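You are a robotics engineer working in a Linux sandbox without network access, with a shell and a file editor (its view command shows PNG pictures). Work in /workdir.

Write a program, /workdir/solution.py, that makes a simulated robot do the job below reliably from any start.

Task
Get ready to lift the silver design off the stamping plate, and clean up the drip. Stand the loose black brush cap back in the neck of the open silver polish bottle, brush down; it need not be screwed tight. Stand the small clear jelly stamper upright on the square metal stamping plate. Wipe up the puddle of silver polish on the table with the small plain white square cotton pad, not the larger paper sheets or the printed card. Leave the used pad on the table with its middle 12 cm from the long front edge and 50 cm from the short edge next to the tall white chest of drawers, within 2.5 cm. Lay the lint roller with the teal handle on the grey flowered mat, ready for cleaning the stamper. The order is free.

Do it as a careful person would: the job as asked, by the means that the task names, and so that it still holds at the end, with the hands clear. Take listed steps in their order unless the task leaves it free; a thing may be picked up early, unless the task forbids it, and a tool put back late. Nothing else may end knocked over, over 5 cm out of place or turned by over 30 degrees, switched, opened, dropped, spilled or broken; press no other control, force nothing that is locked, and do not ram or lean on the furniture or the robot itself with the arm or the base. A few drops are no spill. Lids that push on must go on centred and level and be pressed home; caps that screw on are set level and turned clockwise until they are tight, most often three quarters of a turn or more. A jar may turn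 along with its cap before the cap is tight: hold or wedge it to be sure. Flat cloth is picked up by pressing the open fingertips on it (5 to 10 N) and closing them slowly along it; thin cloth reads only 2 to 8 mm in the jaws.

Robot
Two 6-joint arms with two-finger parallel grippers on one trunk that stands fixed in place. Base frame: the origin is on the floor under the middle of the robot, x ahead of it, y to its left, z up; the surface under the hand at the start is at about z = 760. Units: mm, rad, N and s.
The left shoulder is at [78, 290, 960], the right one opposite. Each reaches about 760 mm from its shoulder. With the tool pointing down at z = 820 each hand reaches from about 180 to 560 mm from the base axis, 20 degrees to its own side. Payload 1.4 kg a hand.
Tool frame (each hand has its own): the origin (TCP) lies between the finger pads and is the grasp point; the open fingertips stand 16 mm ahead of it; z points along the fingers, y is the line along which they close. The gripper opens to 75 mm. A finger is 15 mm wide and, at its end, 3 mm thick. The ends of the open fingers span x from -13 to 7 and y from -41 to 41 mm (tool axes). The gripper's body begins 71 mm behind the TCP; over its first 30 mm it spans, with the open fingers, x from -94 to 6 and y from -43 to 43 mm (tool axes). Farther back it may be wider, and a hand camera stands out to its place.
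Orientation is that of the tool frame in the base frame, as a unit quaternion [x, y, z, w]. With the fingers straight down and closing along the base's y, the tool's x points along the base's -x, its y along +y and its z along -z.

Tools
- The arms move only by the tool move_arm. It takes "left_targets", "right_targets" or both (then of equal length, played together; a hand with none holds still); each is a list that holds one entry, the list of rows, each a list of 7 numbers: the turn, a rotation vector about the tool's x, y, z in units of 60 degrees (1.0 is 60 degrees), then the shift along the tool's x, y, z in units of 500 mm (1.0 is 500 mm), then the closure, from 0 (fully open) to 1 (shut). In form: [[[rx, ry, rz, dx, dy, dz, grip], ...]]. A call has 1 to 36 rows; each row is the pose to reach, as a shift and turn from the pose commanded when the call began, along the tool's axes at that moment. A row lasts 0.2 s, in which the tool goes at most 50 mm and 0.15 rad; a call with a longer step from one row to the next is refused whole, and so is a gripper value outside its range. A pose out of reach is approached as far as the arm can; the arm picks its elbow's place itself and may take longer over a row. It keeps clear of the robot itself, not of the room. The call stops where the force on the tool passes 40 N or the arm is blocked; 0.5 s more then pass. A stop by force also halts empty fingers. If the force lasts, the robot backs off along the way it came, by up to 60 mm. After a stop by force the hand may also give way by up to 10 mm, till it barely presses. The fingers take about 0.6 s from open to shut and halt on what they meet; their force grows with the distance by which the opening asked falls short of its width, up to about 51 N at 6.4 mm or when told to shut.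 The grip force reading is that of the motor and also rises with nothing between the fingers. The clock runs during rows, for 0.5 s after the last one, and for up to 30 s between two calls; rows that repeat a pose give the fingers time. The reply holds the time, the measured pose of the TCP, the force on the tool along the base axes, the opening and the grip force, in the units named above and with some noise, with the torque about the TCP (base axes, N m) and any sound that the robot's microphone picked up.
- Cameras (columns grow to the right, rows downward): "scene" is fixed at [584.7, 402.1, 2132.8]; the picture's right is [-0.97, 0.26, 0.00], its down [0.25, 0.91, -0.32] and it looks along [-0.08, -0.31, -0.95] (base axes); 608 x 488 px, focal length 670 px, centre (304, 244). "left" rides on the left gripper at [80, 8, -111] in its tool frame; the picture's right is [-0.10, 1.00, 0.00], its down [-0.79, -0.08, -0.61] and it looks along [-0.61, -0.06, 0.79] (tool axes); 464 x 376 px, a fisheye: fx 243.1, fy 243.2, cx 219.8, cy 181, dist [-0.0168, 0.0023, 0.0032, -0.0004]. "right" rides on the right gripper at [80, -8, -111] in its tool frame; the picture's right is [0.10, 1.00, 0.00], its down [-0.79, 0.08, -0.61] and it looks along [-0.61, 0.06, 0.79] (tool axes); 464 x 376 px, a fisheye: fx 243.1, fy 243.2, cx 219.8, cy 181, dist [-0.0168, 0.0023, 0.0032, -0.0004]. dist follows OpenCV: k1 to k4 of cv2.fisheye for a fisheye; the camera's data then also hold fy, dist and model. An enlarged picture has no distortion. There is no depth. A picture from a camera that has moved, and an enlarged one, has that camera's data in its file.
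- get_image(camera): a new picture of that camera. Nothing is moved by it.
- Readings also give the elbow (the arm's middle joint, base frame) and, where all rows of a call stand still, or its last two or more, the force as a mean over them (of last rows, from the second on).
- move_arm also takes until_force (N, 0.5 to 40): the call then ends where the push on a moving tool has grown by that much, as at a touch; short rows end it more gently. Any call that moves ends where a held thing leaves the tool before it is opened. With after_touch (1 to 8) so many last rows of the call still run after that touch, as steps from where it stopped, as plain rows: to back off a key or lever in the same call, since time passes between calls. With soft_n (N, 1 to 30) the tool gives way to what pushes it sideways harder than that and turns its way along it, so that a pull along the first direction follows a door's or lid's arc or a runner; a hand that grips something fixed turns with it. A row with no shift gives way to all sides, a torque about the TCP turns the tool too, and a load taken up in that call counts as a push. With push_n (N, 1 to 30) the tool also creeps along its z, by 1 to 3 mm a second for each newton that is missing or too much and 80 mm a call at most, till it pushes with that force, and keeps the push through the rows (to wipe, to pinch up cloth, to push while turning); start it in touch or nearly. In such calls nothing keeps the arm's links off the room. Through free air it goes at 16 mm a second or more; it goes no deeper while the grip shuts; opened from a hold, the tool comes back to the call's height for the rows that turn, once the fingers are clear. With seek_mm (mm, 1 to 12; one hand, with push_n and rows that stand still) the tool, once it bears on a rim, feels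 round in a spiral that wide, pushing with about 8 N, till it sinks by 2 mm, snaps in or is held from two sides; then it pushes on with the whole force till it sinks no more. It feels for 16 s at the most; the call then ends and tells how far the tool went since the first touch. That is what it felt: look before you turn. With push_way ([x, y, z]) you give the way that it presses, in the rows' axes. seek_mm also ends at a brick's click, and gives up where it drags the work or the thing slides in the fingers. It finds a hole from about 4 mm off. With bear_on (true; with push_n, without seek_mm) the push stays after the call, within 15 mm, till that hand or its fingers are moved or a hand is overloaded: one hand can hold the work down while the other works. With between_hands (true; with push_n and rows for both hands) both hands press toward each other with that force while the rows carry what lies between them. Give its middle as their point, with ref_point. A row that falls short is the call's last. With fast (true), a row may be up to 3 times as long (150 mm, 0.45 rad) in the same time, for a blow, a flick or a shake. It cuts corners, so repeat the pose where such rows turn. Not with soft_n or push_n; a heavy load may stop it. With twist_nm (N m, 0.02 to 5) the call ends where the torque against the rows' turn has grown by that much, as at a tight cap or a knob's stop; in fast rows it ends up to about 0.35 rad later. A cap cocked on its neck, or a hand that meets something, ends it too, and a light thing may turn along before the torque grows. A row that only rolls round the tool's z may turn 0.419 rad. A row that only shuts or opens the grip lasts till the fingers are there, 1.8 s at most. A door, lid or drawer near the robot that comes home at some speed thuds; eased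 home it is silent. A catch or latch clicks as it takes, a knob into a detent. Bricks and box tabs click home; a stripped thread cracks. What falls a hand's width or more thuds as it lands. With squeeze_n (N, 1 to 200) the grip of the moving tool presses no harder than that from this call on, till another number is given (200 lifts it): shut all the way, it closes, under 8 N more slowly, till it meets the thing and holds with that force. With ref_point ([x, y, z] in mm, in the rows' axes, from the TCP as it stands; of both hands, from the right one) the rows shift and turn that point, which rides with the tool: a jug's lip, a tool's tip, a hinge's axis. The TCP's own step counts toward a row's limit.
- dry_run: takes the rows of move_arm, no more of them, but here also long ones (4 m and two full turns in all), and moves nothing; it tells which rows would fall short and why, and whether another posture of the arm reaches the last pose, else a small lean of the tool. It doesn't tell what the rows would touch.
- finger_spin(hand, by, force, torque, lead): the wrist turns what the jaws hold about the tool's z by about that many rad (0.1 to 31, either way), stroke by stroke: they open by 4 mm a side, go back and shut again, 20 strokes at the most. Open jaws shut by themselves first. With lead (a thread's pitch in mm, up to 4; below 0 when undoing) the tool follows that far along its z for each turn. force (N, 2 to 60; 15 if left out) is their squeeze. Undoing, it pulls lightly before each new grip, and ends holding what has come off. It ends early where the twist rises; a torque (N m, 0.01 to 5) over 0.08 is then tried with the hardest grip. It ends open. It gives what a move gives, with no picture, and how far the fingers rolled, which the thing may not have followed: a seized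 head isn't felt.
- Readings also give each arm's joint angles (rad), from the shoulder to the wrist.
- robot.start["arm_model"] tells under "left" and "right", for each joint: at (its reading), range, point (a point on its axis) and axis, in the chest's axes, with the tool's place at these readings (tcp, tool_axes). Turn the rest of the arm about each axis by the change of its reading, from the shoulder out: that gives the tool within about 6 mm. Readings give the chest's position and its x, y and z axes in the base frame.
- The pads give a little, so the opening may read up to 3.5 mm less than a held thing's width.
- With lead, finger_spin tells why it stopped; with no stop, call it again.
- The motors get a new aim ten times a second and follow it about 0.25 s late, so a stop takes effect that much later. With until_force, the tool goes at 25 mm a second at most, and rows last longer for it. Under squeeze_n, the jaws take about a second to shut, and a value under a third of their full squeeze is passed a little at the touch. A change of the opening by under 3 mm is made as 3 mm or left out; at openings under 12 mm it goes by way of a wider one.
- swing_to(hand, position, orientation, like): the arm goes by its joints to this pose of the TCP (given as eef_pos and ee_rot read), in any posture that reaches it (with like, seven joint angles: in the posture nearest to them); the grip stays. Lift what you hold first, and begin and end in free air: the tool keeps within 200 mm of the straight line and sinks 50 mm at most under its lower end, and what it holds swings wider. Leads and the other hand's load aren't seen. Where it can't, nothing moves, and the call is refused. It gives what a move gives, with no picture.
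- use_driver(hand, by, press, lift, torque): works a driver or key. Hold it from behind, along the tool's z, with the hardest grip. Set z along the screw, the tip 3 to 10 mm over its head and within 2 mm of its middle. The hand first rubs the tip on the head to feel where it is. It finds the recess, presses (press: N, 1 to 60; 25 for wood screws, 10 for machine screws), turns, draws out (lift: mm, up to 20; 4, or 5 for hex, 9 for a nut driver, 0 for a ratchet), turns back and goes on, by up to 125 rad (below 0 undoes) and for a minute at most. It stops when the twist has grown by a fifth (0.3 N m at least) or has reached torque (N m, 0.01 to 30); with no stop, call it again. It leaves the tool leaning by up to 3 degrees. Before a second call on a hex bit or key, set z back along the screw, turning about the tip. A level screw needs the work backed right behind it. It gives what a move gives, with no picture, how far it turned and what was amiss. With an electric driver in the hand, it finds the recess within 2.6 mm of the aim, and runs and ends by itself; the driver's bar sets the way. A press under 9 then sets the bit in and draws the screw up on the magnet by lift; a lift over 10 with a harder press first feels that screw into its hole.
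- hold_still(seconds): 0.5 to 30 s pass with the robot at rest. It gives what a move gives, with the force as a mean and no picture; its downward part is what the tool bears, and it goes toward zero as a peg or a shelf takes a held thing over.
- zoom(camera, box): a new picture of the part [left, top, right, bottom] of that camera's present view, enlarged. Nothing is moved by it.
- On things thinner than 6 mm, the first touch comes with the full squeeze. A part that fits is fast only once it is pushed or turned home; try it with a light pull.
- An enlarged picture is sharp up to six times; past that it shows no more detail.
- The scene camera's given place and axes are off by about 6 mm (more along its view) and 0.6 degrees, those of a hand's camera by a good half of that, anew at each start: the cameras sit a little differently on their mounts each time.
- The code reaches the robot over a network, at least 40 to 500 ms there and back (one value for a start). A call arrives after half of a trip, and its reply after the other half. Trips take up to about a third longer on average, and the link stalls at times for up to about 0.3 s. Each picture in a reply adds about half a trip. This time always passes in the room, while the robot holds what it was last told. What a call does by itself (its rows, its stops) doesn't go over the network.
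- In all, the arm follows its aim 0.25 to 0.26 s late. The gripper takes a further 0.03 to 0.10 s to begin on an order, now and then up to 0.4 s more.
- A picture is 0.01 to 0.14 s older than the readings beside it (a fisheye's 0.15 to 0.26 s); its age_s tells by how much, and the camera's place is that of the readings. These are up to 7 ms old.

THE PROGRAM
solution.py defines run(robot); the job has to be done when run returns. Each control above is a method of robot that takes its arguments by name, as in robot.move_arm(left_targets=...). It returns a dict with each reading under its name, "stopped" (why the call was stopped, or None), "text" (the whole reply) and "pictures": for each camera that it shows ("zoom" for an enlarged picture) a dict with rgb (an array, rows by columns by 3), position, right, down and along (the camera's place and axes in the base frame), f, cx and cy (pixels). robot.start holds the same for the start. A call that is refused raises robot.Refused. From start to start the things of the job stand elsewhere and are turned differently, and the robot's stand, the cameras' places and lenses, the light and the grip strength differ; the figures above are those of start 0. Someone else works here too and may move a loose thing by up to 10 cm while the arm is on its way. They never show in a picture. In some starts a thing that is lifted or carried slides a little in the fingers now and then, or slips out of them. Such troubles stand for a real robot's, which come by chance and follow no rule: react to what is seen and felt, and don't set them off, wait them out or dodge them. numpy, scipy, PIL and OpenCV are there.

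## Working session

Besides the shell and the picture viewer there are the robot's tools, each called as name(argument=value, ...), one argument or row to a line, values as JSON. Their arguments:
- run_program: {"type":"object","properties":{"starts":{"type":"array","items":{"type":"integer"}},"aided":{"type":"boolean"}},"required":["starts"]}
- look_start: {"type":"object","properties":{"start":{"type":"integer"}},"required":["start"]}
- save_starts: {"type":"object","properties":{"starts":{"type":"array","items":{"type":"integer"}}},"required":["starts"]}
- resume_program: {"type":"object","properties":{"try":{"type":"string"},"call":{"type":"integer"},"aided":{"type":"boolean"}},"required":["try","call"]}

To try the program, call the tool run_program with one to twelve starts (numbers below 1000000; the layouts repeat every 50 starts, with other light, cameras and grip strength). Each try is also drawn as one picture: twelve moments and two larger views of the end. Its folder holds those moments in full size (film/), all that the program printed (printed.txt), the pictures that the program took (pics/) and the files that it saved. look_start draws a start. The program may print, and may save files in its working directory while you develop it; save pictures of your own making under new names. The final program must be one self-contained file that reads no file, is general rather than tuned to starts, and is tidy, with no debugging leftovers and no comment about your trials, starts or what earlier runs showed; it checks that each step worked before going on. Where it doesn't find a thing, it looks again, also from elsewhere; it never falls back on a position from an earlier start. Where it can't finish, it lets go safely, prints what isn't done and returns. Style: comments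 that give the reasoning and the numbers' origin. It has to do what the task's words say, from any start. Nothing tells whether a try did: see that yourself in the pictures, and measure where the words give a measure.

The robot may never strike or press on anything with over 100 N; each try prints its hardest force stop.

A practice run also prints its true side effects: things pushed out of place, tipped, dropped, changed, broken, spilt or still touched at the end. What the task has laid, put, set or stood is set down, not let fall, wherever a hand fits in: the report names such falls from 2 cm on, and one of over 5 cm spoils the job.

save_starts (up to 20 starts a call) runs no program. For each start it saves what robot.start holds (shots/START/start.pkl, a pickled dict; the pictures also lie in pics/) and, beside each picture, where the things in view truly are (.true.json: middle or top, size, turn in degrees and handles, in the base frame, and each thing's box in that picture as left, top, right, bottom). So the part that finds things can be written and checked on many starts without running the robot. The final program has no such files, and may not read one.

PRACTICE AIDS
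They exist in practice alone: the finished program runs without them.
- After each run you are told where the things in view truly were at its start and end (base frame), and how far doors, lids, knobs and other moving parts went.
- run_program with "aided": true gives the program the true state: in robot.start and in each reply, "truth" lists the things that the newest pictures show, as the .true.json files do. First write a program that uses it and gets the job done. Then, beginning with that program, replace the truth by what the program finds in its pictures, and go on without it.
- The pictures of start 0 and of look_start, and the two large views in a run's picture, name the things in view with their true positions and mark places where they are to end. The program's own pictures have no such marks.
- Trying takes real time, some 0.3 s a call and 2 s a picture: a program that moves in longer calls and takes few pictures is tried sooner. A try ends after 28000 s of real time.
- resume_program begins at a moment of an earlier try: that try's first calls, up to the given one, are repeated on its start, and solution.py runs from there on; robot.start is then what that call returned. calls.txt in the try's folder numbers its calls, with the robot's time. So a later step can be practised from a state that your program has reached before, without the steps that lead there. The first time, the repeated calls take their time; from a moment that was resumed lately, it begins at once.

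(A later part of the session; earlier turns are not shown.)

```bash
cd /workdir && wc -l src/*.py && cat src/h_job.py
```

```text
   329 src/a_core.py
   135 src/b_outline.py
   318 src/c_arm.py
   103 src/d_plan.py
   252 src/e_things.py
   158 src/f_survey.py
   505 src/g_errand.py
   420 src/h_job.py
  2220 total


# ---------------------------------------------------------------- wiping

class PadSlide:
    """Slides the pad over the table under the fingertips, along the first route that an arm can do.

    A route is a list of stops: x, y, and within how many mm. The pace is 25 mm a second; slower,
    the pad soaks up no more, and only pushes what it cannot hold ahead of it as one bead.
    """

    OPENING, PUSH, STEP = 24.0, 1, 5.0  # the joints' friction adds some newtons to the push

    def __init__(self, arms, survey, routes):
        self.x, self.pressing = survey[PAD], False
        for self.stops in routes:
            self.cost, self.R, self.arm = min((self.plan(arm, survey) for arm in arms), key=lambda plan: plan[0])
            if np.isfinite(self.cost):
                return
        raise Trouble("neither arm can slide the pad along its way")

    def plan(self, arm, survey):
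        """The hand keeps its axes all the way. As it strays by a centimetre, it needs that much reach and room."""
        places = lifted(np.array([self.x[:2]] + [stop[:2] for stop in self.stops]), PAD.z + FINGER[3, 2])
        azimuth = np.radians(np.arange(-120, 121, 5.0))
        R, cost = leaning(azimuth, 0.0), (azimuth + 0.96 * arm.sign) ** 2  # this way the camera also sees the mat
        for p in polyline(places, 3):
            p = np.tile(p, (len(R), 1))
            cost += stretch(arm, p, R) + crowding(arm, p, R, self.OPENING, survey.obstacles())
            cost += survey.robot_stand[0](p + R @ arm.mount[0]) < 5  # from over the stand the pad is hidden
            cost[arm.solve(p, R)[1] < 10] = np.inf
        balls, things = hand_shape(arm, self.OPENING), survey.loose_things()
        for p in polyline(places, 12):
            room = min(np.linalg.norm(p - places[0]) / 4, 12)  # it begins where it is sent
            cost[clearance(balls, np.tile(p, (len(R), 1)), R, things) < room] = np.inf
        return cost.min(), R[cost.argmin()], arm

    def over(self, height):
        return lifted(self.x, PAD.z + FINGER[3, 2] + height), self.R

    def run(self):
        self.arm.swing([self.arm.aside(300, 400, 0.5), self.arm.solve(*self.over(130))[0]], opening=self.OPENING)
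        self.press()
        while self.stops:
            *stop, within = self.stops[0]
            self.slide(stop, within)
            self.stops = self.stops[1:]

    def press(self):
        arm = self.arm
        arm.swing([arm.solve(*self.over(60))[0]], opening=self.OPENING)
        arm.locate()
        for height, reach in ((22, 12), (4, 6)):
            self.x = sight(arm, PAD, self.x, reach)
            arm.approach(*self.over(height))
        self.pressing = True
        arm.play([arm.aim] * 8, push_n=self.PUSH)

    def slide(self, stop, within):
        """The joints' friction and the pad's slip take up a part of each go, so each is checked by sight."""
        arm = self.arm
        for _ in range(8):
            way, before = lifted(stop - self.x[:2], 0.0), arm.pose()[0]
            if np.linalg.norm(way) < within:
                return
            try:
                arm.glide(before + way, self.STEP, push_n=self.PUSH)
                arm.locate()
            finally:  # a go that is stopped has moved the pad, too
                here = arm.pose()[0]
                self.x = self.x + at_height(here - before, 0)
            self.x = sight(arm, PAD, self.x, 10)
            if np.linalg.norm(here[:2] - self.x[:2]) > 14:  # the fingers have slid toward its edge
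                self.release()
                self.press()
        if np.linalg.norm(stop - self.x[:2]) > within + 10:
            raise Trouble("the pad does not follow the fingers")

    def clings(self, pressed):
        """Whether the pad has come up with the fingers, wholly or by an edge; flat, it scores over 0.45."""
        view = self.arm.picture()
        held, flat = PAD.fit(view.placed(pressed.C, pressed.R), self.x, 5)[1], PAD.fit(view, self.x, 10)[1]
        return flat < max(held, 0.4)

    def release(self):
        """Takes the sideways pull off, lest the hand flick the pad, and lifts.

        A wet pad can cling to the fingertips; then they are spread farther before the next lift.
        """
        arm = self.arm
        for opening in (32, 50, OPEN) if self.pressing else ():
            p, R = arm.forward(arm.joints())
            arm.play(arm.rows([arm.inverse(at_height(p, arm.aim[0][2]), R)[0]], 8))
            arm.jaws(opening)
            pressed = arm.camera()
            for _ in range(4):  # the aim has crept down by an unknown way
                if arm.camera().C[2] < pressed.C[2] + 14:
                    arm.glide(arm.pose()[0] + 18 * UP, 4)
            arm.locate()
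            if not self.clings(pressed):
                break
            arm.glide(self.over(2)[0], 4)
        if self.pressing:
            arm.rise(30)
            arm.swing([arm.inverse(*arm.aim)[0]])
        self.pressing = False


# ---------------------------------------------------------------- the job

class Job:
    """Looks, does the first step that is still open, and looks again, till all are done."""

    TRIES = 6
    FROM_FRONT, FROM_SIDE = 120.0, 500.0  # the pad's place
    # From where the right hand sees an edge of the table and the mat: x and y from the mat, z, lean.
    FRONT_VIEWS = (-300, -360, 1000, 0), (-300, -400, 1000, 0), (-300, -400, 1030, 0.15)
    SIDE_VIEWS = (-230, -430, 1000, 0.15), (-260, -480, 1020, 0.2), (-230, -470, 980, 0.1), (-100, -500, 1040, 0.15)

    def __init__(self, robot):
        self.robot = robot
        self.arms = [Arm(robot, side) for side in ("right", "left")]
        for arm in self.arms:
            for y in (470, 400, 330):  # over the plain table the fingers' outlines are clear
                arm.swing([arm.aside(300, y, 0.6)])
                if arm.find_fingers():
                    break
        centre, yaw = thrice(lambda: find_mat(SceneCamera(robot, 0.0).picture(), np.array([600, 0, MAT_Z]), 84))
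        facing = -yaw  # the mat's long side runs along the table's front
        self.robot_stand = robot_stand(facing)
        for arm in self.arms:
            arm.face(facing)
            arm.park()
        self.mat = thrice(lambda: Mat(SceneCamera(robot, facing), turn(2, facing) @ centre))
        for arm in self.arms:
            self.calibrate(arm)
        self.survey = self.puddle = self.pad_goal = self.lean = self.bottle_home = None
        self.left, self.guesses = {}, []
        self.roller_laid, self.wipes = False, 0

    def calibrate(self, arm):
        """Sees the mat in postures as different as those that the steps will need."""
        arm.mat = self.mat
        near = unit((arm.shoulder - self.mat.centre) * [1, 1, 0])
        for short, z, lean, roll in ((160, 900, 0.25, 0), (85, 880, 0.55, 1.5), (85, 880, 0.55, -1.5),
                                     (50, 880, 0.75, 0)):
            arm.swing([arm.toward(at_height(self.mat.centre + short * near, z), lean, roll)])
            arm.locate()
        arm.park()

    # -- finding

    def other_plans(self):
        yield self.survey.around()
        yield from self.hand_plans(0.6)

    def hand_plans(self, step):
        """The parts of the table that each hand can get over."""
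        for arm in self.arms[::-1]:
            plans = []
            for x, y, lean in ((-290, 380, 0), (-290, 130, 0), (-130, 100, 0.35), (-130, 300, 0.35)):
                arm.swing([arm.toward(at_height(self.mat.centre + [x, -arm.sign * y, 0], 960), lean)], opening=OPEN)
                view, (p, R) = arm.locate() or arm.picture(), arm.pose()
                plans.append(Plan([view], at_height(p + 250 * R[:, 2], MAT_Z), (190, 190), step))
            arm.park()
            yield from plans

    def need(self, *shapes):
        plans = self.other_plans()
        while missing := [shape for shape in shapes if self.survey[shape] is None]:
            plan = next(plans, None)
            if plan is None:
                raise Trouble(f"{missing[0].name} is nowhere to be seen")
            for shape in missing:
                self.survey.seek(shape, plan)

    def edge_by_hand(self, poses, *rays):
        """A table's edge as the right hand sees it, best from where it also sees the mat and thus knows its place.

        A robot that stands at a slant does not get to all of those places; at need it looks from where it parks.
        """
        arm, edge = self.arms[0], None
        try:
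            for dx, dy, z, lean in poses:
                p = at_height(self.mat.centre + [dx, dy, 0], z)
                if not 180 < arm.range(p) < 560:
                    continue
                arm.swing([arm.aside(300, 400, 0.5), arm.solve(p, leaning(-0.4, lean))[0]], opening=OPEN)
                self.robot.hold_still(seconds=0.5)
                picture = arm.picture()
                located = self.mat.locate(picture, 12) or self.mat.locate(picture, 36)
                seen = table_edge(located or picture, *rays)
                edge = seen or edge
                if seen and located:
                    break
        finally:
            arm.park()
        edge = edge or table_edge(arm.picture(), *rays) or table_edge(self.mat.scene.picture(), *rays)
        if edge is None:
            raise Trouble("the table's edge is not to be seen")
        return edge

    def find_pad_goal(self):
        """Measures from the table's edges. The chest of drawers is at its right end.

        That end is mostly beyond the scene camera's picture, and the robot's stand may hide the front edge.
        """
        if self.pad_goal is None:
            start, back = at_height(self.mat.centre + [-200, 0, 0], TABLE_Z), heading(np.pi)
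            front, out = (table_edge(self.mat.scene.picture(), start - [0, 100, 0], back, 400, 160)
                          or self.edge_by_hand(self.FRONT_VIEWS, start - [0, 550, 0], back, 150, 80))
            right = np.cross(UP, out)
            start = front - 160 * out + ((start - front) @ right + 480) * right
            side, _ = self.edge_by_hand(self.SIDE_VIEWS, start, right, 150, 30)
            self.pad_goal = (front - self.FROM_FRONT * out + ((side - front) @ right - self.FROM_SIDE) * right)[:2]
        return self.pad_goal

    # -- the steps, and how each is seen to be done

    def perform(self, action):
        try:
            action.run()
        finally:
            with contextlib.suppress(Trouble):
                action.release()
            action.arm.withdraw()

    def look(self):
        stands, self.survey = self.survey.stands if self.survey else [], None  # two at once take much memory
        self.survey = thrice(lambda: Survey(self.mat, self.robot_stand, self.left, stands))

    def cap_is_in(self):
        return self.survey[CAPPED] is not None and np.linalg.norm(self.lean) < STRAIGHT

    def fetch_bottle(self, arm):
        """Brings it well within an arm's reach, and clear of the 190 mm that a hand needs behind the stamper."""
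        others = [x[:2] for x in (self.survey[STAMPER], self.survey[PLATE]) if x is not None]

        def wish(x):
            near = sum(np.maximum(190 - np.linalg.norm(x - other, axis=-1), 0) ** 2 for other in others)
            return np.maximum(arm.range(x) - 540, 0) ** 2 / 100 + near / 400

        fetch = BottleErrand(self.arms, self.survey, BOTTLE, wish)
        if self.bottle_home is None:
            self.bottle_home = fetch.x
        self.perform(fetch)
        self.look()

    def plan_cap(self):
        """An arm holds the cap upright up to 626 mm from its shoulder, and needs some of that to correct."""
        self.need(CAP, BOTTLE)
        with contextlib.suppress(Trouble):
            action = CapErrand(self.arms, self.survey)
            if action.arm.range(self.survey[BOTTLE]) < 595:
                return action
        arm = min(self.arms, key=lambda arm: arm.range(self.survey[CAP]))
        if arm.range(self.survey[BOTTLE]) > 560:
            self.fetch_bottle(arm)
            self.need(CAP, BOTTLE)
        return CapErrand(self.arms, self.survey)

    def put_cap_in(self):
        apart = self.survey[CAP] is not None and self.survey[BOTTLE] is not None
        if self.lean is None or apart:
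            action = self.plan_cap()
        else:
            action = CapPinch(self.arms, self.survey, self.left[CAPPED], self.lean)
        try:
            self.perform(action)
        finally:
            if action.lean is not None:
                self.left[CAPPED], self.lean = action.bottle, action.lean

    def bottle_shape(self):
        return BOTTLE if self.survey[CAPPED] is None else CAPPED

    def bottle_is_back(self):
        x = self.survey[self.bottle_shape()]
        return self.bottle_home is None or (x is not None and np.linalg.norm(x - self.bottle_home) < 25)

    def put_bottle_back(self):
        shape = self.bottle_shape()
        self.need(shape)
        action = BottleErrand(self.arms, self.survey, shape, lambda x: ((x - self.bottle_home) ** 2).sum(-1) / 25)
        self.perform(action)
        self.left[shape] = action.goal[0][:2]

    def stamper_stands(self):
        stamper, plate = self.survey[STAMPER], self.survey[PLATE]
        return stamper is not None and plate is not None and np.linalg.norm(stamper - plate[:2]) < 12

    def guess_stamper(self):
        """Over a flower its rings score little better than look-alikes; the hand camera tells before it grips."""
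        for x, score in self.survey.candidates(STAMPER, self.survey.around()):
            if score > STAMPER.least / 2 and all(np.linalg.norm(x - other) > 15 for other in self.guesses):
                self.guesses.append(x)
                self.survey.places[STAMPER] = x
                return

    def stand_stamper(self):
        if self.survey[STAMPER] is None:
            self.guess_stamper()
        self.need(STAMPER, PLATE)
        if not self.stamper_stands():
            self.left[STAMPER] = self.left[PLATE] = self.survey[PLATE]
            self.perform(StamperErrand(self.arms, self.survey))

    def roller_lies(self):
        """If it has slipped out over the mat, it is taken up again and laid down properly."""
        x = self.survey[ROLLER]
        return (self.roller_laid and x is not None
                and self.survey.on_mat(lifted(x, MAT_Z) + np.outer([-60, 95], heading(x[2])), 0).all())

    def lay_roller(self):
        self.need(ROLLER)
        if not self.roller_lies():
            self.roller_laid = False
            self.perform(RollerErrand(self.arms, self.survey))
            self.roller_laid = True

    def is_wiped(self):
        """The pad is full with about four fifths of the puddle's 1100 mm²; the rest can only be thinned out.

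        What two strokes leave away from the puddle's place is a film, which a third would just spread.
        """
        patches = self.survey.puddles(self.survey.wide)
        if self.wipes > 1:
            patches = [patch[np.linalg.norm(patch - self.puddle, axis=1) < 30] for patch in patches]
        return self.wipes > 0 and sum(map(len, patches)) < (90 if self.wipes == 1 else 350)

    def find_puddle(self):
        for plan in itertools.chain([self.survey.wide], self.hand_plans(1.0)):
            for puddle in self.survey.puddles(plan):
                return puddle.mean(0)
        raise Trouble("the puddle is nowhere to be seen")

    def wipe(self):
        """Round the puddle, then through it in one straight stroke that goes on to the pad's place.

        What the pad cannot hold would be left as a bead where the stroke turns or ends; a long
        stroke rubs it out. The lane leaves room for half the puddle and half the pad's diagonal.
        """
        self.need(PAD)
        goal, middle = (*self.find_pad_goal(), 6), self.find_puddle()
        if not self.wipes:
            self.puddle = middle
        axes = -turn(2, self.mat.yaw)[:2, :2].T  # away from the mat, and to the right

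        def stop(aside, along, within):
            return (*(middle[:2] + [aside, along] @ axes), within)

        def from_stand(stop):
            return self.robot_stand[0](np.array(stop))

        pad, place = ((np.array(p[:2]) - middle[:2]) @ axes.T for p in (self.survey[PAD], goal))
        lanes = [[stop(aside, along, 12) for along in (62, -62) if along < pad[1] + 30] for aside in (68, -68)]
        lane = min(lanes, key=lambda lane: any(from_stand(stop) < 53 for stop in lane))  # the hand needs that
        slant = np.clip(place[0] / max(place[1], 1), -0.25, 0.25)
        strokes = [[stop(-62 * s, -62, 5), stop(far * s, far, 35), goal] for s, far in ((slant, 200), (0, 150))]
        strokes += [[stop(0, -62, 5), stop(0, far, 20)] for far in (200, 150, 100)]  # for the other arm to go on
        strokes.sort(key=lambda stroke: from_stand(stroke[1]) < 70)  # nearer, the stand hides the pad
        slide = PadSlide(self.arms, self.survey, [lane + stroke for stroke in strokes])
        to_come = len(slide.stops) - len(lane) - 1
        try:
            self.slide_pad(slide)
        finally:
            self.wipes += len(slide.stops) <= to_come

    def pad_lies(self):
        """Of the 25 mm allowed, 8 are kept for the errors of measuring."""
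        pad = self.survey[PAD]
        return pad is not None and self.pad_goal is not None and np.linalg.norm(pad[:2] - self.pad_goal) < 17

    def leave_pad(self):
        """Where no arm reaches both the pad and its place, one brings it half way for the other."""
        self.need(PAD)
        goal = self.find_pad_goal()
        if not self.pad_lies():
            half_way = (goal + self.survey[PAD][:2]) / 2
            self.slide_pad(PadSlide(self.arms, self.survey, [[(*goal, 6)], [(*half_way, 15)]]))

    def slide_pad(self, slide):
        try:
            self.perform(slide)
        finally:
            self.left[PAD] = slide.x

    def work(self):
        """Returns the steps that are not done. The cap is first, since it lies against the plate."""
        steps = {"stand the brush cap in the bottle": (self.cap_is_in, self.put_cap_in),
                 "stand the stamper on the plate": (self.stamper_stands, self.stand_stamper),
                 "put the bottle back where it stood": (self.bottle_is_back, self.put_bottle_back),
                 "lay the lint roller on the mat": (self.roller_lies, self.lay_roller),
                 "wipe up the puddle": (self.is_wiped, self.wipe),
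                 "leave the pad at its place": (self.pad_lies, self.leave_pad)}
        cap, stamper, bottle, roller, *_ = tries = dict.fromkeys(steps, 0)
        # The bottle is fetched for the sake of cap and stamper, and the roller must not take its place meanwhile.
        waits = {bottle: {cap, stamper}, roller: {bottle}}
        while True:
            self.look()
            undone = [name for name, (done, _) in steps.items() if not done()]
            to_try = [name for name in undone if tries[name] < self.TRIES]
            to_try = [name for name in to_try if waits.get(name, set()).isdisjoint(to_try)]
            if not to_try:
                return undone
            name = min(to_try, key=lambda name: tries[name] // 2)  # after two tries, others go first
            tries[name] += 1
            try:
                steps[name][1]()
            except (Trouble, self.robot.Refused, ValueError) as trouble:  # the last: a fit had nothing to go on
                print(f"Could not {name} this time: {trouble}")


def run(robot):
    try:
        undone = Job(robot).work()
    except (Trouble, robot.Refused, ValueError) as trouble:
        print(f"The job is not done: {trouble}")
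        return
    print("Not done: " + "; ".join(undone) if undone else "All steps are done.")
```

```bash
cd /workdir && cat > t122.py <<'EOF'
import sys,glob,os
from PIL import Image, ImageDraw
run,a,b=sys.argv[1],int(sys.argv[2]),int(sys.argv[3])
kinds=sys.argv[4].split(',') if len(sys.argv)>4 else ['left','right','scene']
fs=[f for f in sorted(glob.glob(f'runs/{run}/pics/*.png')) if a<=int(os.path.basename(f)[:3])<=b and any(k in os.path.basename(f) for k in kinds)]
W,H=400,324
cols=5
im=Image.new('RGB',(cols*W,((len(fs)+cols-1)//cols)*H))
for i,f in enumerate(fs):
    p=Image.open(f).convert('RGB').resize((W,H))
    ImageDraw.Draw(p).text((4,4),os.path.basename(f),fill=(255,255,0))
    im.paste(p,((i%cols)*W,(i//cols)*H))
im.save('v/a.png'); print(len(fs))
EOF
python t122.py 074_start249 205 271
```

```text
13
```

View /workdir/v/a.png

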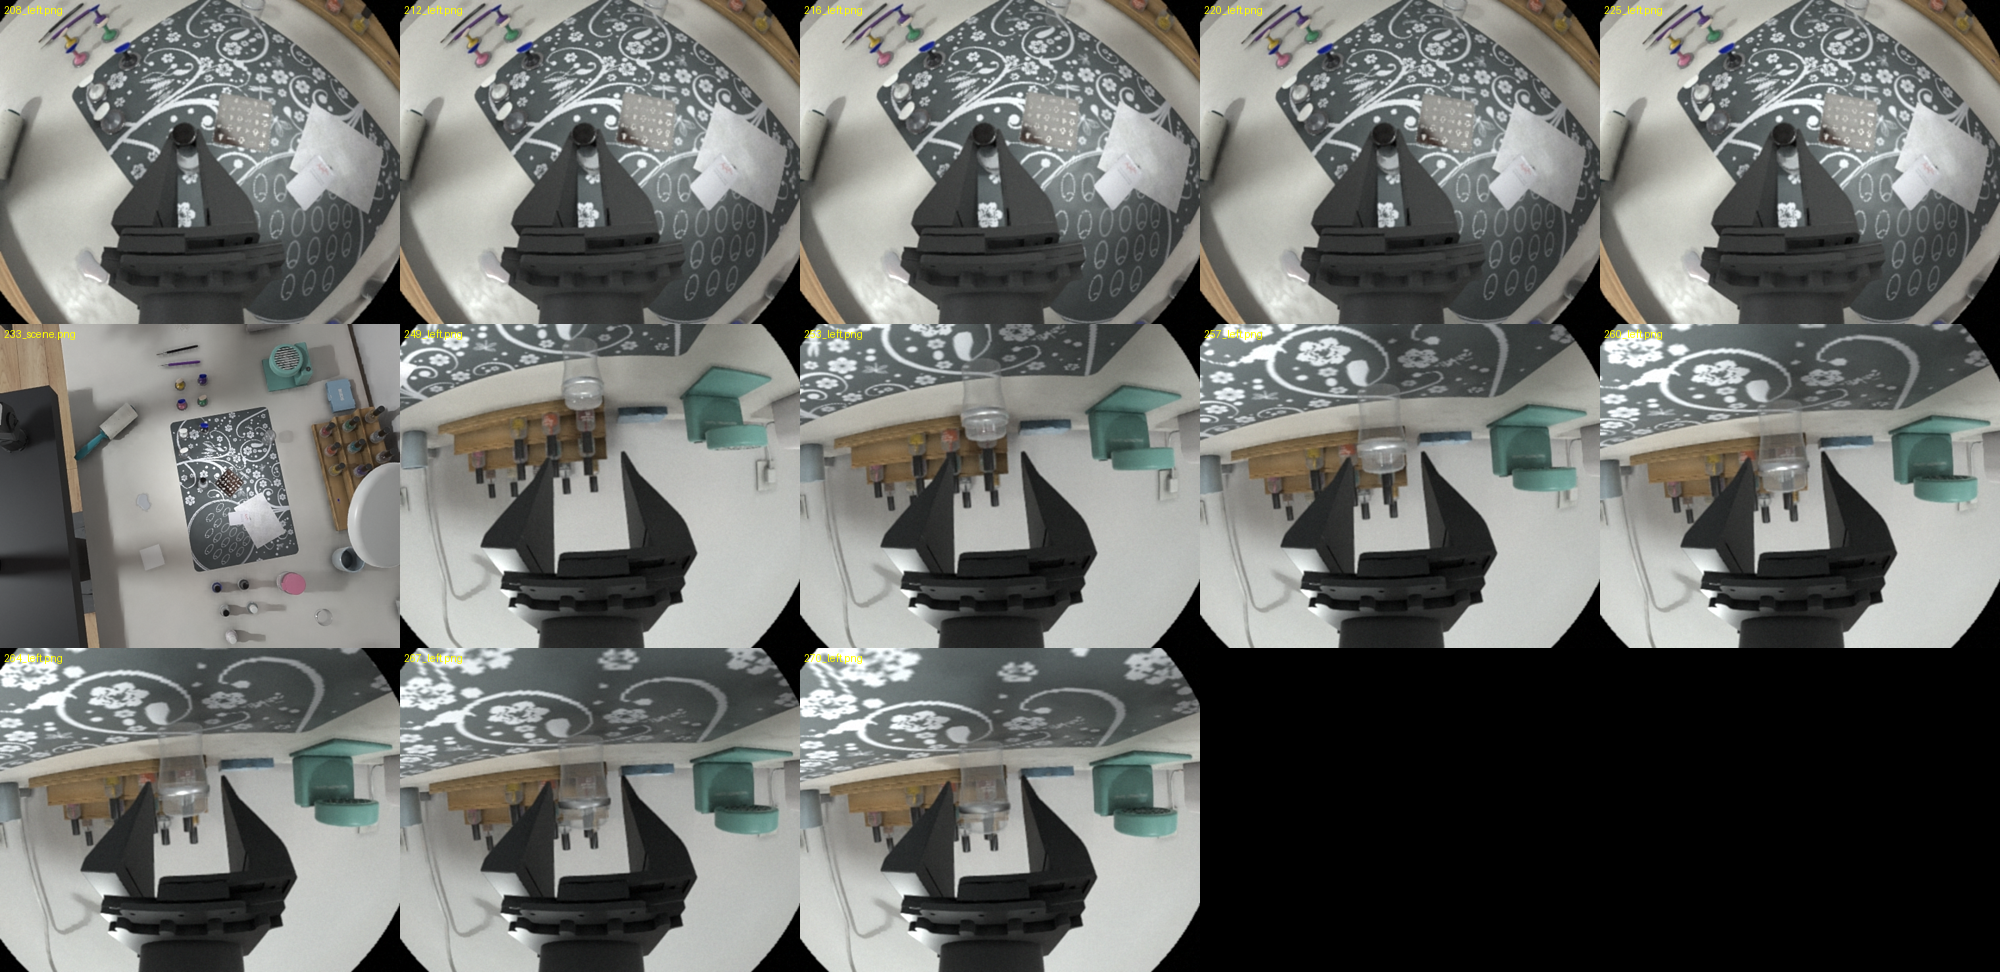

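```bash
cd /workdir && cat src/g_errand.py
```

```text
# ---------------------------------------------------------------- moving a thing

def frame(x):
    """The origin (on the floor) and axes of a thing at a place."""
    return lifted(x, 0.0), turn(2, x[..., 2] if x.shape[-1] > 2 else 0 * x[..., 0])


def compose(outer, inner):
    return outer[0] + (outer[1] @ inner[0][..., None])[..., 0], outer[1] @ inner[1]


def pick_out(arrays, index):
    return tuple(a[index] for a in arrays)


def sight(arm, shape, x, reach):
    """A thing's place as the hand camera shows it, within reach mm of x."""
    points = np.concatenate(shape.lines(x, arm.camera().C))
    view = arm.enlarged(points, 10 + 2 * reach) if shape.radius < 20 else arm.picture()
    x, score = max((shape.fit(view, x, r) for r in {min(reach, 3), reach}), key=lambda fit: fit[1])
    if score < shape.least_close * (1 if reach > 3 else 0.75):  # a narrow search has fewer look-alikes
        raise Trouble(f"{shape.name} is not where it was")
    return x


class Errand:
    """Takes a thing from its place to a goal, with the arm and the grip that suit both ends.

    A grip is a pose of the tool in the thing's own frame, a goal is a place for that frame; grips()
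    and goals() give many of each, with their costs. BALLS is the thing's shape in its frame.
    """

    PLUMB = 10.0  # the last part of the way down, which has to be vertical
    PARTING = 50.0  # the opening for letting go; the hand sways by some millimetres as it rises
    SLIDE = 18.0  # how far the thing may slide between the pads and still be held
    DOUBT = (0.05, 0.05, 0.08, 0.1)  # against a slide across, between and along the line of sight, and a turn

    def __init__(self, arms, survey):
        self.survey, self.x = survey, survey[self.SHAPE]
        self.obstacles = survey.obstacles(without=self.SHAPE)
        self.targets, self.holding = self.goals(), False
        options = []
        for arm in arms:
            *grips, cost = self.grips(arm)
            picks = compose(frame(self.x), grips)
            cost = cost + stretch(arm, *picks)
            ok = np.isfinite(cost)
            cost[ok] += crowding(arm, *pick_out(picks, ok), self.OPENING, self.obstacles)
            best = np.argsort(cost)[:min(np.isfinite(cost).sum(), 400000 // max(len(self.targets[2]), 400))]
            options.append((*self.pair(arm, pick_out(grips, best), cost[best], frame(self.x)), arm))
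        self.cost, self.grip, self.goal, self.arm = min(options, key=lambda option: option[0])
        if not np.isfinite(self.cost):
            raise Trouble(f"neither arm can take {self.SHAPE.name} to its place")

    def pair(self, arm, grips, cost, start):
        """The cheapest grip and goal, after their cost. Less turning of the joints is better."""
        *goals, extra = self.targets
        if not len(cost) or not len(extra):
            return np.inf, None, None
        i, j = combinations(np.arange(len(cost)), np.arange(len(extra)))
        starts = arm.solve(*compose(start, grips))[0]

        def places(k):
            return compose(pick_out(goals, j[k]), pick_out(grips, i[k]))

        def strain(k):
            p, R = places(k)
            return stretch(arm, p, R, self.PLUMB) + 0.06 * ((arm.solve(p, R)[0] - starts[i[k]]) ** 2).sum(-1)

        total, k = cheapest(cost[i] + extra[j] + in_parts(strain, np.arange(len(i)), 20000),
                            lambda k: crowding(arm, *places(k), self.PARTING, self.obstacles, self.PLUMB))
        return total, pick_out(grips, i[k]), pick_out(goals, j[k])

    def run(self):
        self.base = frame(self.x)  # the frame over which the hand is
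        self.take()
        self.carry()
        self.deliver()

    def over(self, height):
        p, R = compose(self.base, self.grip)
        return raised(self.arm, p, height), R

    def come_over(self):
        arm = self.arm
        arm.swing([arm.aside(300, 400, 0.5), arm.solve(*self.over(130))[0], arm.solve(*self.over(70))[0]],
                  opening=self.OPENING)
        arm.locate()

    def take(self):
        arm = self.arm
        self.come_over()
        for height, reach in ((35, 12), (16, 3)):
            self.x = sight(arm, self.SHAPE, self.x, reach)
            self.base = frame(self.x)
            arm.approach(*self.over(height))
        arm.settle(self.over(7)[0], (2, 4))
        arm.settle(self.over(0)[0], (3, 1.2))
        self.grasp()

    def grasp(self):
        arm = self.arm
        self.holding = True
        arm.jaws(0, squeeze_n=self.SQUEEZE)
        self.check_hold()
        arm.locate()
        (p, R), (aimed, axes) = arm.pose(), compose(self.base, self.grip)
        self.regrip((p - aimed) @ axes * [1, 0, 1], rotvec(axes.T @ R)[1])  # closing centres it in y

    def regrip(self, shift, angle):
        """Notes that the tool has shifted on the thing, and turned about the line between its pads."""
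        p, R = self.grip
        self.grip = p + R @ shift, R @ turn(1, angle)

    def check_hold(self):
        if not self.WIDTH[0] < self.arm.width() < self.WIDTH[1]:
            raise Trouble(f"{self.SHAPE.name} is not in the fingers as it should be")

    def outline(self, eye):
        return self.SHAPE.lines(0 * self.x, eye)

    def misleading(self, turns):
        """For turns in the fingers, whether the outline would fit the picture for a wrong reason."""
        return False

    def look_at_grip(self, *others):
        """Follows a slide or turn between the pads. Returns the picture, which also shows others."""
        self.check_hold()
        arm, (p, R), eye = self.arm, self.grip, self.arm.mount[0]
        lines = [(line - p) @ R for line in self.outline(p + R @ eye)]
        here, axes = arm.pose()
        points = np.concatenate([here + np.concatenate(lines) @ axes.T, *others])
        view = arm.enlarged(points, 22) if np.ptp(arm.camera().pixels(points), axis=0).max() < 200 else arm.picture()
        along = unit(-eye * [1, 0, 1])
        ways = np.array([np.cross([0, 1, 0], along), [0, 1, 0], along])

        def score(v):  # faint outlines have look-alikes, so a change has to fit clearly better
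            moved = [line @ turn(1, -v[:, 3]) + (v[:, :3] @ ways)[:, None] for line in lines]
            change = (v / [2.0, 0.7, 2.0, 0.06]) ** 2
            return edges.score(moved) - (change / (1 + change)) @ self.DOUBT - self.misleading(v[:, 3])

        starts = [np.zeros(4)]  # the coarse search can miss thin outlines, so "no change" is refined, too
        for blur, reach, step, halvings in ((0.6, [self.SLIDE, 0, self.SLIDE, 0.6], [0.7, 1, 3, 0.03], 0),
                                            (0.2, [0.8, 0.8, 3, 0.03], [0.2, 0.2, 1, 0.01], 2)):
            edges = Edges(view.placed(*arm.mount), max(1.2, blur * view.f[0] / 140))  # blur is in mm
            slip, quality = max((search(score, x, reach, step, halvings) for x in starts), key=lambda fit: fit[1])
            starts.append(slip)
        if quality > 0.8 * self.SHAPE.least_close:  # the fingers hide a part
            self.regrip(-turn(1, -slip[3]) @ (slip[:3] @ ways), -slip[3])
        return view

    def travel(self, base):
        """Carries the thing to over another frame, as low as is clear, so that a slip does no harm."""
        arm, (p, R) = self.arm, self.grip
        load = np.column_stack([(self.BALLS[:, :3] - p) @ R, self.BALLS[:, 3]])
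        balls = np.vstack([hand_shape(arm, self.WIDTH[1]), load])
        ends = [compose(b, self.grip) for b in (self.base, base)]
        heights = (26, 33, 42, 52, 65, 80, 100, 130)
        ways = [[arm.solve(raised(arm, p, height), R)[0] for p, R in ends] for height in heights]
        poses = [arm.true_pose(np.linspace(*q, 40)) for q in ways]  # the arm may hang 8 mm below these
        gaps = np.array([clearance(balls, p - 8 * UP, R, self.obstacles + [TABLE]).min() for p, R in poses])
        k = np.argmax(gaps > min(7, gaps.max() - 1))
        arm.rise(max(self.over(heights[k])[0][2] - arm.pose()[0][2], 10))
        self.check_hold()
        self.base = base
        droop = max(arm.droop() - 5, 0) * UP  # up to 25 mm at full reach; the swing's end wins back 5
        arm.swing([arm.solve(raised(arm, p, heights[k]) + droop, R)[0] for p, R in ends], step=25)
        arm.locate()

    def carry(self):
        for _ in range(3):
            self.travel((self.goal[0] + (self.PLUMB - 10) * UP, self.goal[1]))
            before = self.grip
            self.look_at_grip()
            if np.linalg.norm(rotvec(before[1].T @ self.grip[1])) < 0.12:
                return
            cost, _, goal = self.pair(self.arm, [a[None] for a in self.grip], np.zeros(1), self.base)
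            if not np.isfinite(cost):
                break
            self.goal = goal
        raise Trouble(f"{self.SHAPE.name} has turned in the fingers")

    def deliver(self):
        self.set_down()

    def set_down(self):
        """Lowers the thing till it is aimed 2 mm into what it stands on; the soft arm takes that up.

        A hand that stays higher than that twice has met the ground early.
        """
        self.arm.approach(*self.over(12))
        self.look_at_grip()
        self.arm.settle(self.over(6)[0], (3, 4), 5)
        for _ in range(2):
            if self.arm.nudge(self.over(-2)[0])[2] < 3:
                break
        self.let_go()

    def let_go(self):
        self.arm.jaws(self.PARTING)
        self.holding = False

    def release(self):
        """Puts back what is still in the fingers."""
        if self.holding:
            self.PARTING = self.OPENING
            with contextlib.suppress(Trouble):
                self.travel(frame(self.x))
                self.set_down()
        if self.holding:
            self.let_go()


def rod(places, radii, z):
    return np.array([(s, 0, z, r) for s, r in np.broadcast(places, radii)], float)


def upright_grips(z):
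    """Grips round a standing thing at a height.

    The hand reaches farthest with the pads' ends, and leaning till its camera is just over the mat.
    """
    azimuth, lean, short = combinations(np.radians(np.arange(0, 360, 7.5)), np.radians(np.r_[-50:60:5, 60, 62:68]),
                                        [0.0, 7.0, 11.0, 14.0, 16.0, 18.0])
    R = leaning(azimuth, lean)
    return z * UP - short[:, None] * (R[..., 2] - UP / 5), R, lean ** 2 + (short / 8) ** 2


class BottleErrand(Errand):
    """Moves the bottle, open or capped, without turning it; wish gives a cost for places on the mat."""

    OPENING, SQUEEZE, WIDTH = 48.0, 20, (21, 31)
    BALLS = np.array([(0, 0, z, radius) for z, radius in ((775, 15), (787, 15), (806, 10), (826, 10))], float)

    def __init__(self, arms, survey, shape, wish):
        self.SHAPE, self.wish = shape, wish
        super().__init__(arms, survey)

    def grips(self, arm):
        return upright_grips(782.0)

    def look_at_grip(self):
        """Glass shows too faintly to follow a slide; the soft arm takes one up as it sets the bottle down."""
        self.check_hold()

    def goals(self):
        places = grid(at_height(self.survey.mat.centre, 0), MAT_HALF, 4.0, self.survey.mat.yaw).reshape(-1, 3)
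        room = self.survey.bare_mat(self.SHAPE)(places) - self.SHAPE.radius
        way = np.linalg.norm(places[:, :2] - self.x, axis=1)
        cost = np.where(room > 5, self.wish(places[:, :2]) + way / 100 + 3 * np.exp(-room / 20), np.inf)
        best = np.argsort(cost)[:400]
        return places[best], turn(2, np.zeros(len(best))), cost[best]


class StamperErrand(Errand):
    SHAPE, OPENING, SQUEEZE, WIDTH = STAMPER, 50.0, 20, (25, 37)
    BALLS = np.array([(0, 0, z, 18) for z in (775, 789, 803)], float)

    def grips(self, arm):
        """By its widest part, which is above its middle, so that it hangs upright."""
        return upright_grips(801.0)

    def goals(self):
        yaw = np.radians(np.arange(0, 360, 7.5))
        return np.tile(at_height(self.survey[PLATE], PLATE.z - MAT_Z), (len(yaw), 1)), turn(2, yaw), 0 * yaw

    def deliver(self):
        plate = sight(self.arm, PLATE, self.survey[PLATE], 3)
        self.base = at_height(plate, self.base[0][2]), self.base[1]
        self.set_down()


class RollerErrand(Errand):
    SHAPE, OPENING, SQUEEZE, WIDTH, PARTING = ROLLER, 44.0, 40, (10, 26), 44.0
    BALLS = np.vstack([rod(np.arange(-96, 0, 12), 11, ROLLER.z), rod(np.arange(10, 97, 12), 23, ROLLER.z)])

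    def grips(self, arm):
        """By the handle, near to the roll, which is the heavy end, and as deep as the table allows.

        A rolled hand's lower finger rises as it closes, so that may begin right on the table.
        """
        way, place, pitch, roll = combinations([1.0, -1.0], np.arange(-28.0, -71, -14),
                                               np.radians(np.arange(40, 151, 5)), np.radians(np.arange(-40, 41, 10)))
        R = turn(2, np.arccos(way)) @ grasp_axes(heading(0.0), -UP, pitch, roll)
        inward = unit(R[..., 2] * [0, 1, 1])
        tips = (FINGER[2:4] + [0, self.OPENING / 2 + 3, 0]) * [[[1, 1, 1]], [[1, -1, 1]]]
        lowest = (R[:, 2] @ tips.reshape(-1, 3).T).min(1)
        depth = (ROLLER.z + lowest - TABLE_Z - 4.5 + 8 * np.abs(np.sin(roll))) / np.cos(roll)
        p = place[:, None] * heading(0.0) + ROLLER.z * UP + depth[:, None] * inward
        cost = (place / 70) ** 2 + (pitch - 1.6) ** 2 + (roll / 0.3) ** 2
        hand, (sheets, handle) = hand_shape(arm, self.WIDTH[0]), ROLLER.blocks(np.zeros(3))
        gap = np.minimum(clearance(hand, p, R, [sheets]), clearance(hand[hand[:, 2] < -50], p, R, [handle]))
        return p, R, np.where(gap > 3.5, cost + (gap < 6), np.inf)

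    def outline(self, eye):
        """The hand hides the end that is not on its camera's side."""
        lines = super().outline(eye)
        return lines[3:6] if self.grip[1][0, 0] > 0 else lines[:3]

    def goals(self):
        """Places with the roll on the bare mat, the roomier the better.

        The handle is held off the ground by the roll, so at need it may jut over a sheet or the edge.
        """
        mat = self.survey.mat
        x, y, yaw = combinations(*(np.arange(-h, h, 8.0) for h in MAT_HALF), np.radians(np.arange(0, 360, 7.5)))
        origin = at_height(mat.centre, MAT_Z - TABLE_Z) + np.stack([x, y, 0 * x], -1) @ turn(2, mat.yaw).T
        bare = self.survey.bare_mat(ROLLER)

        def cost(k):
            points = origin[k, None] + self.BALLS[:, :1] * heading(yaw[k])[:, None]
            room = bare(points) - self.BALLS[:, 3]
            fits = (room[:, self.BALLS[:, 0] > 0].min(1) > 7) & self.survey.on_mat(points, -15).all(1)
            return np.where(fits, 4 * np.exp(-np.maximum(room.min(1), -3) / 10), np.inf)

        costs = in_parts(cost, np.arange(len(yaw)), 10000)
        ok = np.isfinite(costs)
        ok[ok] = clearance(self.BALLS, origin[ok], turn(2, yaw[ok]), self.obstacles) > 8
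        return origin[ok], turn(2, yaw[ok]), costs[ok]


class CapErrand(Errand):
    SHAPE, OPENING, SQUEEZE, WIDTH, PLUMB, SLIDE = CAP, 28.0, 20, (12, 19), 46.0, 10.0
    DOUBT = (0.05, 0.05, 0.15, 0.25)  # its mouth shows against the bottle's many rings
    BALLS = np.vstack([rod([-10, 0, 10], 9, CAP.z), rod(np.arange(18, 44, 5), 3, CAP.z)])
    TOP = np.array([-CAP.radius, 0, CAP.z])
    lean = None  # once it is let go, how far its top is off the bottle's axis

    def grips(self, arm):
        """Slantwise from behind its top, so that the same grip can also hold it upright.

        The fingertips' corner comes 24 mm from the cap's mouth and 3.5 mm over the mat.
        """
        pitch, roll = combinations(np.radians(np.arange(40, 61, 2.0)), np.radians(np.arange(-20, 21, 2.5)))
        R = grasp_axes(heading(0.0), -UP, pitch, roll)
        inward = np.cos(pitch)[:, None] * R[..., 0] + np.sin(pitch)[:, None] * R[..., 2]
        drop = (5.5 - 11 * np.abs(np.sin(roll))) / np.cos(roll)
        p = self.TOP + [CAP_LENGTH - 24, 0, 0] + drop[:, None] * inward - R @ FINGER[3]
        return p, R, (roll / 0.35) ** 2 + ((pitch - 0.95) / 0.25) ** 2

    def goals(self):
        yaw = np.radians(np.arange(0, 360, 3.0))
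        Q = turn(2, yaw) @ turn(1, np.pi / 2)
        return at_height(self.survey[BOTTLE], SEATED_Z) - Q @ self.TOP, Q, 0 * yaw

    def outline(self, eye):
        """Held, the cap hides its stem from the camera, and its sides merge with the fingers."""
        axis = heading(0.0)
        return [arc(self.TOP + 0.8 * axis, axis, 8.0, eye, count=25),
                arc(self.TOP + CAP_LENGTH * axis, axis, CAP_RADIUS, eye, -1.2, 1.2, 25)]

    def misleading(self, turns):
        """With its top turned toward the camera, the arc of its mouth would fall on the top's ring."""
        return np.arccos(self.grip[1][0, 2]) - turns < 0.68

    def point(self, s):
        """In tool axes, the point of the cap's axis that is s from its top."""
        return (self.TOP + [s, 0, 0] - self.grip[0]) @ self.grip[1]

    def where(self, s):
        """That point, from the middle of the bottle's rim."""
        p, R = self.arm.pose()
        return p + R @ self.point(s) - at_height(self.bottle, NECK_Z)

    def steer(self, s, height, off):
        """Moves that point to a height over the rim, and off its middle; returns the miss."""
        return self.arm.nudge(at_height(self.bottle + off, NECK_Z + height), self.point(s))

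    def bottle_outline(self):
        return np.concatenate(NECK.lines(self.bottle, self.arm.camera().C))

    def follow_bottle(self, view, shape, reach):
        place, score = shape.fit(view, self.bottle, reach)
        if score > shape.least_close:
            self.bottle = place
        return score > shape.least_close

    def sight_bottle(self):
        """The neck shows between the fingers while the cap hangs beyond it and to the camera's side.

        Cap and neck are seen in one picture, so that the camera's own errors drop out.
        """
        arm = self.arm
        self.away = unit(self.bottle - arm.camera().C[:2])
        R = arm.pose()[1]
        R = spin(np.cross(R @ (self.point(1) - self.point(0)), -UP)) @ R
        off = 9 * self.away + 5 * np.sign(arm.mount[0][1]) * R[:2, 1]
        arm.approach(at_height(self.bottle, NECK_Z + 24) - R @ self.point(BRUSH_END), R)  # upright where it is to go in
        for reach in (4, 8, 12):
            for _ in range(3):
                if np.linalg.norm(self.steer(BRUSH_END, 20, off)[:2]) < 2:
                    break
            if self.follow_bottle(self.look_at_grip(self.bottle_outline()), NECK, reach):
                return
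        raise Trouble("the open bottle is not where it was")

    def hover(self, s, off=0.0):
        """Brings the brush's end, or the cap's mouth, to just over the rim. Either has 1.3 mm of play.

        The arm's steps scatter by about as much, so it takes several; it ends after a good one.
        They go down bit by bit, since the shoulder would lag by a centimetre if it had to reverse.
        Once the stem is in the neck, a wide step shifts the bottle, and the hand must not chase that far.
        """
        first = self.bottle
        for k, height in enumerate((17, 13, 10, 8, 7.5, 7, 6.5, 6, 5.5, 5, 4.5, 4, 4, 4, 4, 4, 4, 4)):
            self.steer(s, np.clip(self.where(s)[2], 3, height), off)
            if s == CAP_LENGTH:
                view = self.look_at_grip(self.bottle_outline())
                self.follow_bottle(view, UnderCap(view), 3)
            x, y, z = self.where(s)
            centred = np.linalg.norm(np.subtract((x, y), off)) < 0.4 + 0.025 * k
            if z < -4 or (z < 9 and (centred or np.linalg.norm(self.bottle - first) > 8)):
                return

    def feed_brush(self):
        """Where it comes to rest on the rim, it is tried nearer and farther; the camera tells that worst."""
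        for off in np.outer([0, 1.2, -1.2], self.away):
            self.hover(BRUSH_END, off)
            for _ in range(2):
                if self.steer(BRUSH_END, -6.5, off)[2] < 3.5:
                    break
            self.look_at_grip()
            if self.where(BRUSH_END)[2] < -3:
                return
            self.arm.rise(10)
            self.sight_bottle()
        raise Trouble("the brush does not find the bottle's neck")

    def look_at_lean(self):
        """In its place the cap stands straight. Caught on the rim, its top is 12 mm aside and 5 mm higher.

        The bottle may have shifted a little, so the cap's foot is fitted, too.
        """
        top = arc(at_height(self.bottle, SEATED_Z), UP, 22, self.arm.camera().C)
        view = self.arm.enlarged(np.concatenate([top, self.bottle_outline()]))
        mm = view.f[0] / np.linalg.norm(at_height(self.bottle, SEATED_Z - 15) - view.C)  # in pixels

        def score(v):  # by length, since a foreshortened outline finds look-alikes; all of it has 110 mm
            foot, lean = self.bottle + v[:, :2], v[:, 2:]
            top = lifted(foot + lean, SEATED_Z + 5 * (np.linalg.norm(lean, axis=-1) > STRAIGHT))
            axis = unit(lifted(foot + lean / 8, NECK_Z) - top)
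            mouth = top + CAP_LENGTH * axis
            lines = [arc(top + 0.8 * axis, axis, 8.0, view.C, count=17),
                     *flanks(top + 3 * axis, mouth, CAP_RADIUS, view.C, 11),
                     arc(mouth, axis, CAP_RADIUS, view.C, -1.2, 1.2, 11)]
            return edges.length(lines) / (110 * mm) - 0.004 * (v[:, :2] ** 2).sum(-1)

        found = np.zeros(4)
        for blur, reach, step in ((0.4, [4, 4, 16, 16], [1, 1, 0.7, 0.7]), (0.2, [1.5] * 4, [0.3] * 4)):
            edges = Edges(view, max(1.2, blur * mm))
            found, quality = search(score, found, reach, step)
        if quality < 0.38:
            raise Trouble("the brush cap is not to be seen on the bottle")
        self.bottle, self.lean = self.bottle + found[:2], found[2:]

    def deliver(self):
        """Lets the cap go just over the rim, brush inside; it sinks the last centimetre by itself.

        Pushed down, it would catch on the rim and drag the bottle.
        """
        self.bottle = self.survey[BOTTLE]
        self.sight_bottle()
        self.feed_brush()
        self.hover(CAP_LENGTH)
        self.let_go()
        self.lean = 12 * self.away  # till it is seen to be straight
        self.look_at_lean()


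class CapPinch(CapErrand):
    """Rights a cap that has caught on the rim. It leans to the side to which it is off, so the
    fingers close gently along that line; that slides it over the neck, and it drops home.
    """

    OPENING = 56.0

    def __init__(self, arms, survey, bottle, lean):
        self.bottle, self.lean, self.holding = bottle, lean, False
        azimuth, tilt = combinations(np.radians(np.arange(0, 360, 7.5)), np.radians(np.arange(0, 61, 7.5)))
        R = leaning(azimuth, tilt)
        p = at_height(-2 * unit(lean), SEATED_Z - 8) - R @ [-2, 0, 8]  # the pads' middle, 2 mm past the axis
        poses = compose(frame(bottle), (p, R))
        cost = (heading(azimuth)[:, :2] @ unit(lean) / 0.2) ** 2 + (tilt - 0.4) ** 2
        cost = np.array([cost + stretch(arm, *poses) + crowding(arm, *poses, self.OPENING, survey.obstacles())
                         for arm in arms])
        which, k = np.unravel_index(cost.argmin(), cost.shape)
        self.cost, self.arm, self.grip = cost.min(), arms[which], (p[k], R[k])
        if not np.isfinite(self.cost):
            raise Trouble("neither arm can get at the leaning brush cap")

    def run(self):
        arm, self.base, planned = self.arm, frame(self.bottle), unit(self.lean)
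        self.come_over()
        arm.approach(*self.over(35))
        self.look_at_lean()
        self.base = frame(self.bottle)
        if self.lean @ planned > STRAIGHT:
            arm.approach(*self.over(20))
            arm.settle(self.over(8)[0], (2, 4))
            arm.settle(self.over(0)[0], (1, 3), 5)
            arm.jaws(0, squeeze_n=3)
            arm.jaws(self.OPENING)
            self.look_at_lean()
```

```bash
cd /workdir && python t122.py 074_start249 272 372 left,right,scene
```

```text
21
```

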